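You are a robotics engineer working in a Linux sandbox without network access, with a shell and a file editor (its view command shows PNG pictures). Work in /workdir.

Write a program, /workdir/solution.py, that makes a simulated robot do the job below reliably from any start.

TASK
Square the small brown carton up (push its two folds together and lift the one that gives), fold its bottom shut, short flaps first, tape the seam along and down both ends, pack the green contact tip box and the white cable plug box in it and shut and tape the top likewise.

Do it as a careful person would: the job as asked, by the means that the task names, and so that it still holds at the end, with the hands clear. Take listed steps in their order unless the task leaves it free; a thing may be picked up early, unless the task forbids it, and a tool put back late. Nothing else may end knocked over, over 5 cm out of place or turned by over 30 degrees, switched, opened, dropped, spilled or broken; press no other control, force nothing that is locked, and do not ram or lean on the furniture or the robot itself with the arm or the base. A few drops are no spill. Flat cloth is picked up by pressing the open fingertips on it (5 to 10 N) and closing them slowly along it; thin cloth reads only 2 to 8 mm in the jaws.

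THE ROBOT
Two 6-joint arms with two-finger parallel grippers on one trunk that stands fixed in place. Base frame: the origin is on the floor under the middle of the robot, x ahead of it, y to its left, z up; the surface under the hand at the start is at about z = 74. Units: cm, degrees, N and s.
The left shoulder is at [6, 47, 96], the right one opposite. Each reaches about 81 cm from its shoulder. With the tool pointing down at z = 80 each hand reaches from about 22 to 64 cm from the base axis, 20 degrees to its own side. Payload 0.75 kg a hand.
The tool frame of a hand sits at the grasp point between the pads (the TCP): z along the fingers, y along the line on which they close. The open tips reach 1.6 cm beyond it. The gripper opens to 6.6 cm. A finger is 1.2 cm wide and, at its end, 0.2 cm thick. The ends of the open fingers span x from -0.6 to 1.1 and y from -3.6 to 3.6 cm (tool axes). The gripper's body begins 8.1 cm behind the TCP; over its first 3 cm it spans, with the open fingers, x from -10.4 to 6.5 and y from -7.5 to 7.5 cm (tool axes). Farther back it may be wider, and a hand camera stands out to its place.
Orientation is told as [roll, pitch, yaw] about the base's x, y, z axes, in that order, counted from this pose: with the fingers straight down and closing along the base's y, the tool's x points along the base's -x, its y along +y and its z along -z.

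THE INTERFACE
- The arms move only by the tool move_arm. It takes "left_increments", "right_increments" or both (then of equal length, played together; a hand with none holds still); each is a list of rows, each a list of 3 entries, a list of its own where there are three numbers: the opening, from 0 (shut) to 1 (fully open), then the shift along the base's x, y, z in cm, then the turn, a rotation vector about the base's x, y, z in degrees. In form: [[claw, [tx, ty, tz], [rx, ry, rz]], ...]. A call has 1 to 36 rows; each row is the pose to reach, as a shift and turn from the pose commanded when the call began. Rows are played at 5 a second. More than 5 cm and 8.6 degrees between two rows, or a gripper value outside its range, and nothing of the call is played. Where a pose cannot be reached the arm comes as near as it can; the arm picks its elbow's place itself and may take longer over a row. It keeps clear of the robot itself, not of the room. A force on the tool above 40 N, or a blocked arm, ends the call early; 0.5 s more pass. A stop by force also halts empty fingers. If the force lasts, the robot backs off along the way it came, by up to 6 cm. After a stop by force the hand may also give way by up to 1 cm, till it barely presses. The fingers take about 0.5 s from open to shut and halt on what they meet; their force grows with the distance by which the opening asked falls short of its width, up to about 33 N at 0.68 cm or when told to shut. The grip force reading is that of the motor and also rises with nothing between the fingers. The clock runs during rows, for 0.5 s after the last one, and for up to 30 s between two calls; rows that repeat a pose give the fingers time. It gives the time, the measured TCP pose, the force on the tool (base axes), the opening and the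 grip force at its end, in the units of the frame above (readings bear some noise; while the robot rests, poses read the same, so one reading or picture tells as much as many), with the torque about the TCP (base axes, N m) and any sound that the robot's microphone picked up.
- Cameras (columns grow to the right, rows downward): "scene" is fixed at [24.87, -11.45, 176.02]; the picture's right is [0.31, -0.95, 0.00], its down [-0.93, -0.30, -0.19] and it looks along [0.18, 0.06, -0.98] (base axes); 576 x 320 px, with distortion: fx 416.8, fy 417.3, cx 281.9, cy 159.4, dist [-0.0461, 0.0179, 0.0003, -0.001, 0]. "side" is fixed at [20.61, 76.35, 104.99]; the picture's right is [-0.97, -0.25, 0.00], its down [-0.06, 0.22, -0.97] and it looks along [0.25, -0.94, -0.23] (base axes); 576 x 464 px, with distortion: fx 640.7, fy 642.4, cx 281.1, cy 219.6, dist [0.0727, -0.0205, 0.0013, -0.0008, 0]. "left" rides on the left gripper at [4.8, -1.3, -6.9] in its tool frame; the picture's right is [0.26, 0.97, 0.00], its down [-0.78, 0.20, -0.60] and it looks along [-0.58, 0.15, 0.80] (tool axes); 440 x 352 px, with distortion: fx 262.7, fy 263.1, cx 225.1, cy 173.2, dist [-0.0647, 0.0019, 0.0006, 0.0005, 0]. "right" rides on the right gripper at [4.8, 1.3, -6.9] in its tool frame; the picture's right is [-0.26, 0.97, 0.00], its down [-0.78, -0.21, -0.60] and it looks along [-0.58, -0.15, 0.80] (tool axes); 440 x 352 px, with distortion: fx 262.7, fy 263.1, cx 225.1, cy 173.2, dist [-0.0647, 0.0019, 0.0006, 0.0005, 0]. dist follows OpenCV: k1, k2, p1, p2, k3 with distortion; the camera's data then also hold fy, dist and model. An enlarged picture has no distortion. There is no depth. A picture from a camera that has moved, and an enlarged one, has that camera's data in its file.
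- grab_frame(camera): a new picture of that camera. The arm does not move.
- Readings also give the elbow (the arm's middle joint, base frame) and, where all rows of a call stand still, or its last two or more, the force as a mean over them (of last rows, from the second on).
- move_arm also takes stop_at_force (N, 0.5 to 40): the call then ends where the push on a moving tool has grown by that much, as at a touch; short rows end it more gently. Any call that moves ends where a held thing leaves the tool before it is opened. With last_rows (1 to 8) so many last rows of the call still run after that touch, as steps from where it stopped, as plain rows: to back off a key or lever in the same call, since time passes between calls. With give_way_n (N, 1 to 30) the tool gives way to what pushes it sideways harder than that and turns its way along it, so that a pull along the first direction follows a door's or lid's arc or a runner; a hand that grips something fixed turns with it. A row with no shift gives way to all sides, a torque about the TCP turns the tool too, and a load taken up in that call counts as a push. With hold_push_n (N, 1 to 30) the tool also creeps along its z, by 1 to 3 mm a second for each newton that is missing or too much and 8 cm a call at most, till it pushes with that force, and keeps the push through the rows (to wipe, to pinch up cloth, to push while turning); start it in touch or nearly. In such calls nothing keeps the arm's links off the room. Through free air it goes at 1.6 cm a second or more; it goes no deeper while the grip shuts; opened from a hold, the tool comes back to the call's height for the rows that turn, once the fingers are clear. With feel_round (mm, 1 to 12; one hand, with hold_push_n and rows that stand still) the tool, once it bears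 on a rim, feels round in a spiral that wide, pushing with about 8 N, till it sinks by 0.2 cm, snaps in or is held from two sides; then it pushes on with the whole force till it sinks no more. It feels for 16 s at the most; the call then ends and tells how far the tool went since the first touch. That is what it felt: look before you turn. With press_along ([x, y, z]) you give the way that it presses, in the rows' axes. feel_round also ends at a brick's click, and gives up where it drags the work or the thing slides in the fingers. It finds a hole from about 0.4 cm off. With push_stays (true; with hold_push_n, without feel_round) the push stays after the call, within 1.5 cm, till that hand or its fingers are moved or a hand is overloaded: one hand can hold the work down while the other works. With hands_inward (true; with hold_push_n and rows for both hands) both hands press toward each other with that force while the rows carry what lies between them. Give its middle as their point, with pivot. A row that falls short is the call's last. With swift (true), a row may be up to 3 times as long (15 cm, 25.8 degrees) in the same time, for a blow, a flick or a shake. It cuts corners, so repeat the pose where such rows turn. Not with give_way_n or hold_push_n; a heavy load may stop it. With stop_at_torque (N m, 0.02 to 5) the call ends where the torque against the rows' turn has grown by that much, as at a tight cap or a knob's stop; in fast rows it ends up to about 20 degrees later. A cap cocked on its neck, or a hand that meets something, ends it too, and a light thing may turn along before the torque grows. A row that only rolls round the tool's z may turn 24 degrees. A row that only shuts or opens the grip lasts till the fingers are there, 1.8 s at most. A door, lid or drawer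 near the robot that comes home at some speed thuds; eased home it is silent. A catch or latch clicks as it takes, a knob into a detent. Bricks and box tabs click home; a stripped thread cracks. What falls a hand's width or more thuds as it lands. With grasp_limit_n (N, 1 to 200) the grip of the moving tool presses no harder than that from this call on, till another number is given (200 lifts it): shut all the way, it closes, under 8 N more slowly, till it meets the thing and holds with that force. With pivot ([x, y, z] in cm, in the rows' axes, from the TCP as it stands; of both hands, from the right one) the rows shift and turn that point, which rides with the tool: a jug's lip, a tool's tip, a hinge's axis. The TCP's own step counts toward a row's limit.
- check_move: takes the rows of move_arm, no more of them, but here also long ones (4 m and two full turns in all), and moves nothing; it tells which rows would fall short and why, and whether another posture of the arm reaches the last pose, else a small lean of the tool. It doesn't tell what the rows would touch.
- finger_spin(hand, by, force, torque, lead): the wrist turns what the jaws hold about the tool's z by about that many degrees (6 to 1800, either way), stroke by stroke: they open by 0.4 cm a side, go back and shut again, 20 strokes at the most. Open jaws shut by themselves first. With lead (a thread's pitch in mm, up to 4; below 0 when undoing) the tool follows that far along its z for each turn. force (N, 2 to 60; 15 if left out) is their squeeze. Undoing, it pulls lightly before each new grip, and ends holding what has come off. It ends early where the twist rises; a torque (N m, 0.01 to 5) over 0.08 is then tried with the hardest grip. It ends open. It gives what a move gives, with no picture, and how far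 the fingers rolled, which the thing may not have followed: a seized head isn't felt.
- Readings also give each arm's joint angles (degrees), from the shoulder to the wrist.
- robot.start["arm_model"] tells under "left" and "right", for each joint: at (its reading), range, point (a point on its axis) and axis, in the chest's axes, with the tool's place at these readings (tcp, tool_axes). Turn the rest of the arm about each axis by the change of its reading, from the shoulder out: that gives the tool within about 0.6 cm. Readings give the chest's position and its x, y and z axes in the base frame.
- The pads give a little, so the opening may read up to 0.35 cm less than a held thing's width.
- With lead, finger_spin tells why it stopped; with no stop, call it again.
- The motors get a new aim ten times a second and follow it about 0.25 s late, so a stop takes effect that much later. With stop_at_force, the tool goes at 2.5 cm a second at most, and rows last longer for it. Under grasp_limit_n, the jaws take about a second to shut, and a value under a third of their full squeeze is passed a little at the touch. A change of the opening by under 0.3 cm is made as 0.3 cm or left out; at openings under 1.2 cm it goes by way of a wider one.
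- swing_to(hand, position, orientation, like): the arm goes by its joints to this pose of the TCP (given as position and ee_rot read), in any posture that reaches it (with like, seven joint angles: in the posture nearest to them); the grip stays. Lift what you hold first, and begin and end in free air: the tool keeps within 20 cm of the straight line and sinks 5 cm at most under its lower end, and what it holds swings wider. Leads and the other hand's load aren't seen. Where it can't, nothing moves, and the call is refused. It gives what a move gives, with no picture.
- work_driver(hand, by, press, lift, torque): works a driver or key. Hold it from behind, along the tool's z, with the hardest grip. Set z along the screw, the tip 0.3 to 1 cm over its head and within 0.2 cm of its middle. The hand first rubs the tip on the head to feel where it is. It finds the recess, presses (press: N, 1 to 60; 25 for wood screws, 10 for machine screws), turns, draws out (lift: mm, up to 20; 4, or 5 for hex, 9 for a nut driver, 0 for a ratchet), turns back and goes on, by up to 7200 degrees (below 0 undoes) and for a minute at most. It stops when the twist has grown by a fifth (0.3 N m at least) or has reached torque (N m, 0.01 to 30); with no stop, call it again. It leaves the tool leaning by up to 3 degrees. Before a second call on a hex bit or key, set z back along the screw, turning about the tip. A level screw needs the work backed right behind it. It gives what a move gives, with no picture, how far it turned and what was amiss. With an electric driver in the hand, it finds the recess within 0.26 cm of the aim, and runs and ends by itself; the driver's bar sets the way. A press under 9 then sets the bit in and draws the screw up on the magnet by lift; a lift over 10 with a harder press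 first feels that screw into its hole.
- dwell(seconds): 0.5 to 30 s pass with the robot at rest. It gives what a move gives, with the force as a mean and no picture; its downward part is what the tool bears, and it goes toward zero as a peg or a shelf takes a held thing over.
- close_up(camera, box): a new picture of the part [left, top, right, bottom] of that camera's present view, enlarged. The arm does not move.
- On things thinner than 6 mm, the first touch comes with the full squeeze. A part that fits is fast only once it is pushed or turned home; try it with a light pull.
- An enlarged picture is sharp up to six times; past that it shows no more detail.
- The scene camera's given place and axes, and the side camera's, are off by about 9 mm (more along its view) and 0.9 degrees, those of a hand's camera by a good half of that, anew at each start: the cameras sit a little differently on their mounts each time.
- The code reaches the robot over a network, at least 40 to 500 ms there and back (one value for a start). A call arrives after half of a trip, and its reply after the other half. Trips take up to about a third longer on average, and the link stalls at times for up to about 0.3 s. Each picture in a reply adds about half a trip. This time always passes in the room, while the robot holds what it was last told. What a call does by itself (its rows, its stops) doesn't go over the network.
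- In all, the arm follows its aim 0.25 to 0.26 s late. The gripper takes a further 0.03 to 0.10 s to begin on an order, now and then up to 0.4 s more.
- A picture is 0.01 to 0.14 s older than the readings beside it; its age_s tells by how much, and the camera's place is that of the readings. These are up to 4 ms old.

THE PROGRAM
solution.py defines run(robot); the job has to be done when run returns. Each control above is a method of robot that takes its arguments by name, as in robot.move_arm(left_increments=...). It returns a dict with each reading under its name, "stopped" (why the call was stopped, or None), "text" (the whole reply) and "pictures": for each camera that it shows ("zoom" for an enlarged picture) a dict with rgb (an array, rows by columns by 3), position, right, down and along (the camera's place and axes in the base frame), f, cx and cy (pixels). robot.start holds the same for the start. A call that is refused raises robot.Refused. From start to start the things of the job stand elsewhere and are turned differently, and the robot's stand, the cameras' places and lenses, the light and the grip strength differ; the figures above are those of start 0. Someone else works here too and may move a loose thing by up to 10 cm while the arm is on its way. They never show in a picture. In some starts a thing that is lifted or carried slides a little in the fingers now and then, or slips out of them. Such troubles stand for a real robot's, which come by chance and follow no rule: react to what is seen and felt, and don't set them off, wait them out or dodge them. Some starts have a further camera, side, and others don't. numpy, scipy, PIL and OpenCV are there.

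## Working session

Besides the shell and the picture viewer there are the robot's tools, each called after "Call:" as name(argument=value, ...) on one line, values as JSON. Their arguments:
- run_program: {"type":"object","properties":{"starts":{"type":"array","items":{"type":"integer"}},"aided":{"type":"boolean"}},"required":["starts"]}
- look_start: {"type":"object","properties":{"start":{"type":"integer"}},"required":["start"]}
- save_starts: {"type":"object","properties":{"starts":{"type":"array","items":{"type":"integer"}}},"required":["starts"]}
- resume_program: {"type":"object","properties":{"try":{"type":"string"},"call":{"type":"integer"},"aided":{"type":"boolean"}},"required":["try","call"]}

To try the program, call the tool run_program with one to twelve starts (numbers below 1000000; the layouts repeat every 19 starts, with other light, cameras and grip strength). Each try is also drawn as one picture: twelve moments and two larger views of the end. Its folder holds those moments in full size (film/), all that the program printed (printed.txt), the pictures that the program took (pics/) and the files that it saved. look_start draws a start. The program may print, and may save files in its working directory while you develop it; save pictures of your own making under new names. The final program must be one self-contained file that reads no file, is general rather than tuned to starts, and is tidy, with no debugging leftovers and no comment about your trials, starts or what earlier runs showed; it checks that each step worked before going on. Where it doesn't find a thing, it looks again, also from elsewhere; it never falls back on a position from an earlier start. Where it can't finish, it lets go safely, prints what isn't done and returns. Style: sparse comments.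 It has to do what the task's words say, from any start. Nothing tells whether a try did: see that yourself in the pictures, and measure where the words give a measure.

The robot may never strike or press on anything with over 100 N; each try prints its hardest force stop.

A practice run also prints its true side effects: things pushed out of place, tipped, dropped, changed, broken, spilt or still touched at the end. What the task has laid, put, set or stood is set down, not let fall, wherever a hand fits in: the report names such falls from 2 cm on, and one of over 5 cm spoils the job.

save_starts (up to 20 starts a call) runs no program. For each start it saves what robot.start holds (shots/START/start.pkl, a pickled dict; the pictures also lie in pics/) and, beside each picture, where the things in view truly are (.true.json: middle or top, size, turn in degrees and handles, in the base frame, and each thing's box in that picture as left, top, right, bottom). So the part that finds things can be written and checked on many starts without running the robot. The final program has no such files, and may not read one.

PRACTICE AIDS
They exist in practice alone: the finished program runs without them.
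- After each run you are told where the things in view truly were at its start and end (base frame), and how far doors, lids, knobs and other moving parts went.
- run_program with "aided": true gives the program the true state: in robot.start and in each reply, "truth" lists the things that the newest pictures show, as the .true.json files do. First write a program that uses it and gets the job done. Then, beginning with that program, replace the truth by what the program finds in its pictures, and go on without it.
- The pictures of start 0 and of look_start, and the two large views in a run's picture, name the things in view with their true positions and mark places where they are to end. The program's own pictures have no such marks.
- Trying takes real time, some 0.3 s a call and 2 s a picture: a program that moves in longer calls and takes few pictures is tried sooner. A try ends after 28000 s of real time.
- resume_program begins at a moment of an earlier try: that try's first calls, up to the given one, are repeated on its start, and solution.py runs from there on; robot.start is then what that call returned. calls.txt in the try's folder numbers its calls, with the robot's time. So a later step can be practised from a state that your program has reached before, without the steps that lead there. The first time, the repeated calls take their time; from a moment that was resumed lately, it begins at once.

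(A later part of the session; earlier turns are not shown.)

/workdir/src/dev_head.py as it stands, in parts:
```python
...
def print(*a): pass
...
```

```bash
cd /workdir; cat src/c_eye.py; sed -n 60,120p src/a_geom.py
```

```text
# ---------------------------------------------------------------- seeing

PER_CM = 3
MAP = np.dstack(np.meshgrid(np.arange(10, 85, 1 / PER_CM), np.arange(-95, 55, 1 / PER_CM), 0, indexing="ij"))


def block(x, y, z):
    return vec(*[(i, j, k) for i in x for j in y for k in z])


def drum(radius, z):
    return vec(*[radius * heading(angle) + k * Z for angle in range(0, 360, 15) for k in z])


def footprint(solids, border=0.0, origin=MAP[0, 0], shape=MAP.shape[:2]):
    """Mask on the map of convex solids seen from above."""
    mask = np.zeros(shape, np.uint8)
    for corners in solids:
        pixels = (corners - origin)[:, 1::-1] * PER_CM * 16
        cv2.fillConvexPoly(mask, cv2.convexHull(pixels.astype(np.int32)), 1, shift=4)
    return cv2.distanceTransform(1 - mask, cv2.DIST_L2, 3) <= border * PER_CM


def stencil(solids, border=0.0):
    """Footprint about the origin, to be slid over the map."""
    reach = int(np.linalg.norm(np.vstack(solids)[:, :2], axis=1).max() + border + 1)
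    return footprint(solids, border, vec(-reach, -reach, 0), (2 * reach * PER_CM + 1,) * 2)


def share(mask, shape):
    """For each place on the map, how much of the stencil the mask covers."""
    return cv2.filter2D(mask.astype(np.float32), -1, (shape / shape.sum()).astype(np.float32), borderType=cv2.BORDER_CONSTANT)


class View:
    """A picture and the place of the camera that took it."""

    def __init__(self, picture):
        self.rgb = picture["rgb"]
        self.axes = np.column_stack([picture[k] for k in ("right", "down", "along")])
        self.position = vec(*picture["position"])
        self.focal = vec(picture["f"], picture.get("fy") or picture["f"])
        self.middle = vec(picture["cx"], picture["cy"])
        self.bend = np.zeros(5) if picture.get("dist") is None else vec(*picture["dist"])
        self.size = self.rgb.shape[1::-1]

    @cached_property
    def colours(self):
        return Colours(self.rgb)

    def moved(self, R, position):
        view = copy(self)
        view.axes, view.position = R @ self.axes, position
        return view

    def slopes_of(self, points):
        local = (points - self.position) @ self.axes
        return local[..., :2] / np.maximum(local[..., 2:], 1)

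    def slopes_at(self, pixels):
        flat = (pixels - self.middle) / self.focal
        return cv2.undistortPoints(flat.reshape(-1, 1, 2), np.eye(3), self.bend).reshape(flat.shape)

    def project(self, points):
        flat = self.slopes_of(points)
        r2 = np.minimum((flat ** 2).sum(axis=-1, keepdims=True), 2)
        return self.middle + self.focal * flat * (1 + self.bend[0] * r2 + self.bend[1] * r2 ** 2)

    def scale(self, point):
        return self.focal[0] / max((point - self.position) @ self.axes[:, 2], 1)

    def from_above(self, height):
        """Colours of the picture, laid out on the map at this height."""
        return Colours(sample(self.rgb, self.project(MAP + height * Z)))

    def fill(self, solids):
        """Mask of convex solids, each given by its corners."""
        mask = np.zeros(self.size[::-1], np.uint8)
        for corners in solids:
            cv2.fillConvexPoly(mask, cv2.convexHull((self.project(corners) * 16).astype(np.int32)), 1, shift=4)
        return mask > 0

    def agreement(self, thing, place):
        """Grows with how much of a thing's colour its outline takes in, and falls with the bare table in it."""
        inside = self.fill(thing.at(place))
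        return int(getattr(self.colours, thing.colour)[inside].sum()) - 3 * int(self.colours.blue[inside].sum())

    def match(self, solids, rays):
        """For each ray, the two corners (numbered through all solids) of the outline's nearest side that faces its way."""
        gaps, ends, first = [], [], 0
        for corners in solids:
            seen = self.slopes_of(corners)
            hull = cv2.convexHull(seen.astype(np.float32), returnPoints=False)[:, 0]
            sides = np.column_stack([hull, np.roll(hull, -1)])
            normals = (seen[sides[:, 1]] - seen[hull])[:, ::-1] * vec(1, -1)
            normals /= np.linalg.norm(normals, axis=1, keepdims=True)
            outside = rays[:, :2] @ normals.T - (seen[hull] * normals).sum(axis=1)
            facing = outside - (rays[:, 2:] @ normals.T < 0.1)
            gaps.append(np.where(outside.max(axis=1) < 0.002, facing.max(axis=1), outside.max(axis=1)))
            ends.append(first + sides[facing.argmax(axis=1)])
            first += len(corners)
        return np.array(ends)[np.argmin(gaps, axis=0), np.arange(len(rays))]

    def misses(self, solids, rays, ends):
        """How far the rays pass outside their sides of the outline, in units of what can be expected."""
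        corners = np.vstack(solids)
        a, b = self.slopes_of(corners)[ends.T]
        normals = (b - a)[:, ::-1] * vec(1, -1)
        depth = np.linalg.norm(corners[ends].mean(axis=1) - self.position, axis=1)
        outside = ((rays[:, :2] - a) * normals).sum(axis=1) / np.linalg.norm(normals, axis=1)
        return outside / np.hypot(0.6 / self.focal[0], 0.08 / depth)

    def rim(self, thing, solids, slack):
        """Rays to where a thing, near these solids, borders on its backdrop, each with its outward way."""
        scale = self.scale(solids[0].mean(axis=0))
        core, middle = self.fill(solids), self.project(np.vstack(solids).mean(axis=0))
        near = cv2.distanceTransform((~core).astype(np.uint8), cv2.DIST_L2, 3) < slack * scale
        parts = [part for part in blobs(closed(getattr(self.colours, thing.colour) & near, 5))
                 if (part & core).sum() > 0.1 * part.sum() > 0.6 * scale ** 2]
        steps = np.linspace(-4, 4, 17)
        found = [np.zeros((0, 4))]
        for part in parts:
            line = max(cv2.findContours(part.astype(np.uint8), cv2.RETR_EXTERNAL, cv2.CHAIN_APPROX_NONE)[0], key=len)
            line = line[:, 0].astype(float)
            out = (np.roll(line, -4, axis=0) - np.roll(line, 4, axis=0))[:, ::-1] * vec(-1, 1)
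            out /= np.linalg.norm(out, axis=1, keepdims=True) + 1e-9
            across = line[:, None] + steps[:, None] * out[:, None]
            hues = sample(self.colours.hue, across)
            contrast = np.median(self.colours.hue[part], axis=0) - hues[:, -1]
            share = np.einsum("nsc,nc->ns", hues - hues[:, -1:], contrast) / ((contrast ** 2).sum(axis=1)[:, None] + 1e-9)
            crossing = np.clip(2 * np.maximum.accumulate(share[:, ::-1], axis=1) - 0.5, 0, 1).sum(axis=1) / 2
            clear = sample(getattr(self.colours, thing.backdrop).astype(np.float32), across[:, -1:])[:, 0] > 0.9
            outer = ((line - middle) * out).sum(axis=1) > 0
            rays = np.hstack([self.slopes_at(line + (crossing - 4.25)[:, None] * out), out])
            found.append(rays[clear & outer & (crossing > 1) & (crossing < 7.5)])
        found = np.vstack(found)
        return found[::max(4, int(1.5 * scale))] if len(found) > 15 else found[:0]


def sample(image, pixels):
    return cv2.remap(image, pixels.astype(np.float32), None, cv2.INTER_LINEAR)


class Colours:
    """Masks of the colours, with the light balanced on the blue table top."""

    def __init__(self, rgb):
        smooth = cv2.GaussianBlur(rgb.astype(np.float32), (0, 0), 0.8)
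        r, g, b = cv2.split(smooth)
        table = smooth[(b > 1.35 * r + 8) & (b > 1.1 * g) & (b < 1.6 * g)]
        if len(table) > 1000:
            smooth *= np.float32([89, 120, 156]) / np.median(table, axis=0)
            r, g, b = cv2.split(smooth)
        self.warmth = warmth = (r - b) / (r + b + 20)
        self.redness = redness = (r - g) / (r + g + 20)
        self.hue = smooth / (r + g + b + 10)[..., None]
        self.light = np.maximum(np.maximum(r, g), b)
        self.green = (g - np.maximum(r, b)) / (g + 20) > 0.08
        self.blue = (warmth < -0.13) & (b > g) & (b > 55)
        self.red = (redness > 0.18) & (g - b < 0.22 * (r - g))
        self.fiery = self.red | ((warmth > 0.37) & (redness > 0.1))
        self.warm = (warmth > 0.15) & (redness > 0.06)
        glaring = (warmth > 0.085) & (redness > -0.01) & (self.light > 215)
        self.brown = (glaring | (warmth > 0.13) & (redness > 0.03)) & (warmth < 0.4) & (r > 55) & ~self.red
        self.plain = self.blue | ((warmth < np.where(self.light > 240, 0.02, 0.085)) & (self.light > 100))
        self.white = (np.abs(warmth) < 0.1) & (self.light > 150) & ~self.green


def blobs(mask, clean=3):
    """Masks of the connected parts, largest first."""
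    mask = cv2.morphologyEx(mask.astype(np.uint8), cv2.MORPH_OPEN, np.ones((clean, clean), np.uint8))
    _, labels, stats, _ = cv2.connectedComponentsWithStats(mask)
    return [labels == 1 + i for i in np.argsort(-stats[1:, cv2.CC_STAT_AREA])[:20]]


def closed(mask, size):
    disc = cv2.getStructuringElement(cv2.MORPH_ELLIPSE, (size, size))
    return cv2.morphologyEx(mask.astype(np.uint8), cv2.MORPH_CLOSE, disc) > 0


def on_table(place, height=0.0):
    return vec(place[0], place[1], TABLE + height)


class Thing:
    """Something made of convex solids. Its place is x, y and yaw, then any angles that its shape has."""
    backdrop, least_fit, tolerance = "blue", 0.7, 0.2

    def __init__(self, name, colour, *solids):
        self.name, self.colour, self.solids = name, colour, solids
        self.size = np.ptp(np.vstack(solids), axis=0)

    def shape(self):
        return self.solids

    def expect(self, guess):
        """Where to begin a fit, and how far off that may be."""
        return guess, vec(3, 3, 12, 12)[:len(guess)]

    def at(self, place):
        return [corners @ rot(Z, place[2]).T + on_table(place) for corners in self.shape(*place[3:])]


class Box(Thing):
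    def __init__(self, name, colour, length, width, height):
        super().__init__(name, colour, block((-length / 2, length / 2), (-width / 2, width / 2), (0, height)))

    def roll_over(self):
        self.__init__(self.name, self.colour, *self.size[[0, 2, 1]])


def turned(corners, axis, angle, about):
    return (corners - about) @ rot(axis, angle).T + about


class Sleeve(Thing):
    """The carton lying on a long wall, from flat to square; its place is the middle of that wall."""

    def shape(self, angle=2):
        bottom, right, left, top, near_fold, far_fold = self.solids
        shift = 17 * vec(cos(angle) - cos(2), 0, sin(angle) - sin(2))
        return (bottom, turned(right, -Y, angle - 2, vec(12.15, 0, BOARD)), turned(left, -Y, angle - 2, vec(-11.95, 0, BOARD)),
                top + shift, near_fold, far_fold + shift)


class Carton(Thing):
    """The standing carton; x runs along it to the robot's right, y across it away from the robot."""
    backdrop, least_fit, tolerance = "plain", 0.6, 0.35

    def expect(self, guess):
        return vec(*guess[:3], 2, *guess[4:]), vec(3, 3, 12, 4, *np.where(guess[4:] % 90, 12, 2.5))

    def shape(self, skew, far, near, left, right):
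        top = self.size[2] * Z
        long_flap, short_flap = block((-11.85, 11.85), (8.5, 8.85), (0, FLAP)), block((12, 12.35), (-8.3, 8.3), (0, 8.3))
        flaps = [turned(long_flap, X, far, 8.5 * Y), turned(long_flap, X, near, 8.5 * Y) * vec(1, -1, 1),
                 turned(short_flap, -Y, right, 12 * X), turned(short_flap, -Y, left, 12 * X) * vec(-1, 1, 1)]
        shear = np.eye(3) + sin(skew) * np.outer(Y, X)
        return [self.solids[0] @ shear] + [(flap + top) @ shear for flap in flaps]


def panel(x, half, z):
    return vec(*[(i, j, h + k) for i, h in zip(x, z) for j in (-half, half) for k in (0, BOARD)])


FLAT = Sleeve("flat carton", "brown",
              panel((-11.65, 12), 13.65, (0, 0)), panel((12.3, 28.7), 13.37, (0, 0.6)),
              panel((-11.7, 4.7), 13.37, (0.3, 0.95)), panel((5, 28.92), 13.73, (0.95, 1)),
              block((-12.07, 0), (-5, 5), (0, 0.67)), block((17, 29.32), (-5, 5), (0.6, 1.35)))
UPTURNED = Carton("carton", "brown", block((-12.35, 12.35), (-8.85, 8.85), (0, 18.65)))
UPRIGHT = Carton("carton", "brown", block((-12.35, 12.35), (-8.85, 8.85), (0, 10.25)))
GREEN_BOX = Box("green contact tip box", "green", 9.92, 4.96, 3.48)
WHITE_BOX = Box("white cable plug box", "white", 12.54, 5.58, 4.5)
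GUN = Thing("tape gun", "fiery", drum(5.3, (0.5, 5.3)), block((-18.4, -5.6), (-3.9, -1.7), (1.2, 4.6)))
ROLLER = vec(10.35, -6.1, 3)
HANGING_GUN = Thing("tape gun", "warm", GUN.solids[0], block((-18.4, -5.6), (-3.8, -1.8), (1.6, 4.6)),
                    np.vstack([drum(1.2, (-2.4, 2.3)) + ROLLER, block((3,), (-3,), (0.6, 5.3))]))


class FallenGun(Thing):
    least_fit, tolerance = 0.42, 0.5

    def __init__(self, pitch, roll):
        solids = [corners @ (rot(Y, -pitch) @ rot(X, roll)).T for corners in HANGING_GUN.solids]
        super().__init__("tape gun", "warm", *(corners - np.vstack(solids)[:, 2].min() * Z for corners in solids))
        self.pitch = pitch


OVERTURNED_GUN = FallenGun(3, 180)
GUNS_ON_EDGE = FallenGun(22, -90), FallenGun(-49, -90), FallenGun(173, -90)
GUNS = GUN, OVERTURNED_GUN, *GUNS_ON_EDGE


def fit_outlines(scene, start, spread, things, slack):
    """Settings for which the outlines of the solids lie on the rims seen.

    scene(settings) gives a list of views and, for each thing, a list of solids.
    Returns the settings, how unsure each is, and the share of the rims that fit.
    """
    def misses(x):
        views, models = scene(x)
        outlines = [views[i].misses(models[k], rays, ends[i, k]) for (i, k), rays in rims.items()]
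        return np.concatenate([(x - start) / spread, *outlines])

    def weighed(x):
        found = misses(x)
        found[len(x):] *= np.sqrt(1 / (1 + (found[len(x):] / width) ** 2))
        return found

    x, rims = start, {}
    for width in (12, 6, 3, 2, 2):
        views, models = scene(x)
        if width in (12, 3):
            rims = {(i, k): view.rim(thing, model, slack if width == 12 else 1.5)
                    for i, view in enumerate(views) for k, (thing, model) in enumerate(zip(things, models))}
            rims = {key: rays for key, rays in rims.items() if len(rays)}
        ends = {(i, k): views[i].match(models[k], rays) for (i, k), rays in rims.items()}
        fit = least_squares(weighed, x, max_nfev=8)
        x = fit.x
    fitting = np.abs(misses(x)[len(x):]) < 3
    return x, np.sqrt(np.diag(np.linalg.inv(fit.jac.T @ fit.jac))), fitting.sum() / (len(fitting) + 1)


def spot(view, thing, yaws, shoulder, near, within):
    """Rough place of a thing, where a patch of its colour and shape lies on the table."""
    angles = () if near is None else near[3:]
    height = np.vstack(thing.shape(*angles))[:, 2].max()
    colours = view.from_above(TABLE + max(0.6 * height, height - 2))
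    inside = getattr(colours, thing.colour)
    if isinstance(thing, Carton):
        inside = footprint([MAP[part] for part in blobs(closed(inside, 9), 1)])
    best, top = None, 0.55
    for yaw in yaws if not isinstance(thing, Carton) else near[2] + vec(*yaws):
        solids = thing.at((0, 0, yaw, *angles))
        around = stencil(solids, 2.5)
        core = np.pad(stencil(solids), (len(around) - len(stencil(solids))) // 2)
        score = share(inside, core) + share(0.4 * colours.blue - 0.6 * inside, around & ~core)
        score[np.linalg.norm(MAP[..., :2] - shoulder[:2], axis=2) > 85] = 0
        if near is not None:
            score[np.linalg.norm(MAP[..., :2] - near[:2], axis=2) > within] = 0
        if score.max() > top:
            best, top = vec(*MAP.reshape(-1, 3)[score.argmax()][:2], yaw, *angles), score.max()
    return best


def on_handle(gun, from_end):
    end, root = gun.solids[1].reshape(2, 4, 3).mean(axis=1)
    return end + from_end * unit(root - end)


def gun_likeness(views, gun, place):
    """Area of the gun's colours inside its outline, less that of the bare table."""
    solids, likeness = gun.at(place), 0
    for view in views:
        whole, handle, colours = view.fill(solids), view.fill(solids[1:2]), view.colours
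        pixels = int(colours.red[handle].sum()) + int(colours.fiery[whole].sum()) - int(colours.blue[whole].sum())
        likeness += pixels / view.scale(on_table(place, 4)) ** 2
    return likeness


def spot_gun(view, gun):
    """Rough place of the gun if it lies that way, going by its red handle."""
    guesses = []
    for part in blobs(view.colours.red)[:4]:
        ray = view.axes @ vec(*view.slopes_at(np.argwhere(part).mean(axis=0)[::-1]), 1)
        for handle in (on_handle(gun, 3.5), on_handle(gun, 6.5)):
            point = view.position + ray * (TABLE + handle[2] - view.position[2]) / ray[2]
            guesses += [vec(*(point - rot(Z, yaw) @ handle)[:2], yaw) for yaw in range(-180, 180, 8) if 15 < point[0] < 85]
    best = max(guesses, key=lambda guess: gun_likeness([view], gun, guess), default=None)
    handle = best is not None and view.fill(gun.at(best)[1:2])
    return best if (handle & view.colours.red).sum() > 0.3 * np.sum(handle) else None


class Eyes:
    """The cameras, placed where they truly are."""

    def __init__(self, arms):
        self.arms = arms
        self.corrections = {name: np.zeros(6) for name in ("left", "right", "scene")}
        self.calibrated = False
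        self.overhead = "scene", View(arms.robot.start["pictures"]["scene"]), None

    def shoot(self, camera, box=None):
        """A view as the robot reports it, with the joints of the arm that carries the camera."""
        if box is None:
            picture = self.arms.robot.grab_frame(camera=camera)["pictures"][camera]
        else:
            picture = self.arms.robot.close_up(camera=camera, box=box)["pictures"]["zoom"]
        view, hand = View(picture), getattr(self.arms, camera, None)
        if hand is None:
            return camera, view, None
        tool = hand.reading
        return camera, view.moved(tool.R.T, (view.position - tool.p) @ tool.R), hand.motors

    def place(self, shot):
        camera, view, motors = shot
        correction = self.corrections[camera]
        view = view.moved(from_rotvec(correction[:3]), view.position + correction[3:])
        if motors is None:
            return view
        hand = getattr(self.arms, camera)
        tool = hand.pose_of(motors + hand.offsets)
        return view.moved(tool.R, tool.p + tool.R @ view.position)

    def view(self, camera):
        return self.place(self.shoot(camera))

    def shoot_round(self, solids, border=5.0):
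        """An enlarged overhead picture of these solids."""
        whole, corners = self.place(self.overhead), np.vstack(solids)
        pixels = whole.project(corners)
        border *= whole.scale(corners.mean(axis=0))
        low = np.clip(pixels.min(axis=0) - border, 0, vec(*whole.size) - 30)
        high = np.clip(pixels.max(axis=0) + border, low + 30, whole.size)
        return self.shoot("scene", [int(v) for v in (*low, *high)])

    def view_round(self, solids, border=5.0):
        return self.place(self.shoot_round(solids, border))

    def locate(self, thing, guess, views):
        """Exact place of a thing that lies near the guess, or None."""
        start, spread = thing.expect(guess)
        place, unsure, fitting = fit_outlines(lambda x: (views, [thing.at(x)]), start, spread, [thing], 3)
        sure = unsure[:2].max() < thing.tolerance and unsure[2] < 1.5
        good = sure and fitting > thing.least_fit / (1 if self.calibrated else 2)
        return vec(*place[:4], *guess[4:]) if good and (np.abs(place - start) < 4 * spread)[:4].all() else None

    def calibrate(self, shots, places):
        """Find the joint offsets and camera mounts that explain all outlines of the things at once."""
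        def scene(x):
            self.arms.left.offsets, self.arms.right.offsets = x[:6], x[6:12]
            self.corrections = dict(zip(self.corrections, x[12:30].reshape(3, 6)))
            return [self.place(shot) for shot in shots], [thing.at(p) for thing, p in zip(places, x[30:].reshape(-1, 3))]

        spread = np.concatenate([[0.3, 0.25, 0.25, 1, 0.75, 1] * 2, [0.15, 0.15, 0.15, 0.12, 0.12, 0.2] * 2,
                                 [0.25, 0.25, 0.25, 0.25, 0.25, 0.45], [10] * 3 * len(places)])
        x, unsure, fitting = fit_outlines(scene, np.concatenate([np.zeros(30), *places.values()]), spread, list(places), 5)
        scene(x)
        places.update(zip(places, x[30:].reshape(-1, 3)))
        self.calibrated = fitting > 0.93 and unsure[[0, 1, 2, 3, 4, 6, 7, 8, 9, 10]].max() < 0.2
        return self.calibrated



def cos(angle):
    return np.cos(np.radians(angle))


def wrap(angle, period=360):
    return (angle + period / 2) % period - period / 2


def heading(angle):
    return vec(cos(angle), sin(angle), 0)


def bearing(v):
    return np.degrees(np.arctan2(v[1], v[0]))


def rot(axis, angle):
    return cv2.Rodrigues(unit(axis) * np.radians(angle))[0]


def from_rotvec(v):
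    return cv2.Rodrigues(np.radians(np.asarray(v, float)))[0]


def to_rotvec(R):
    return np.degrees(Rotation.from_matrix(R).as_rotvec())


def aim(azimuth, lean, roll=0):
    """Fingers leaning from straight down toward azimuth; at roll 0 the bracket is on that side."""
    return rot(Z, azimuth) @ rot(Y, -lean) @ DOWN @ rot(Z, roll)


def by_tip(tip, R, opening=None):
    return Pose(tip - TIP * R[:, 2], R, opening)


def by_corner(corner, R, opening=None):
    """Pose with the lower corner of the leaning fingertips at a point."""
    return Pose(corner - R @ vec(1.1, 0, TIP), R, opening)


def shifted(pose, shift, opening=None):
    return Pose(pose.p + shift, pose.R, opening)


def backed(pose, distance, opening=None):
    return shifted(pose, -distance * pose.R[:, 2], opening)


def steps_between(a, b, speed, turn):
    most = max(np.linalg.norm(b.p - a.p) / speed, np.linalg.norm(to_rotvec(b.R @ a.R.T)) / turn)
    return max(1, int(np.ceil(most - 1e-6)))


def between(a, b, steps):
    turn = to_rotvec(b.R @ a.R.T)
    return [Pose(a.p + (b.p - a.p) * t, from_rotvec(turn * t) @ a.R, b.opening)
            for t in np.arange(1, steps) / steps] + [b]
```

```bash
cd /workdir; cp solution.py dev/final_117.py; python3 -c "
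import random,glob
used={int(d.split('start')[1]) for d in glob.glob('runs/*_start*') if d.split('start')[1].isdigit()}
r=random.SystemRandom(); out=[]
while len(out)<12:
    n=r.randrange(1000,1000000)
    if n not in used and n%19 not in [o%19 for o in out]: out.append(n)
print(out,[n%19 for n in out])"
```

```text
[361469, 750916, 810900, 915306, 175533, 238757, 741158, 808143, 251448, 38300, 720181, 391746] [13, 17, 18, 0, 11, 3, 6, 16, 2, 15, 5, 4]
```

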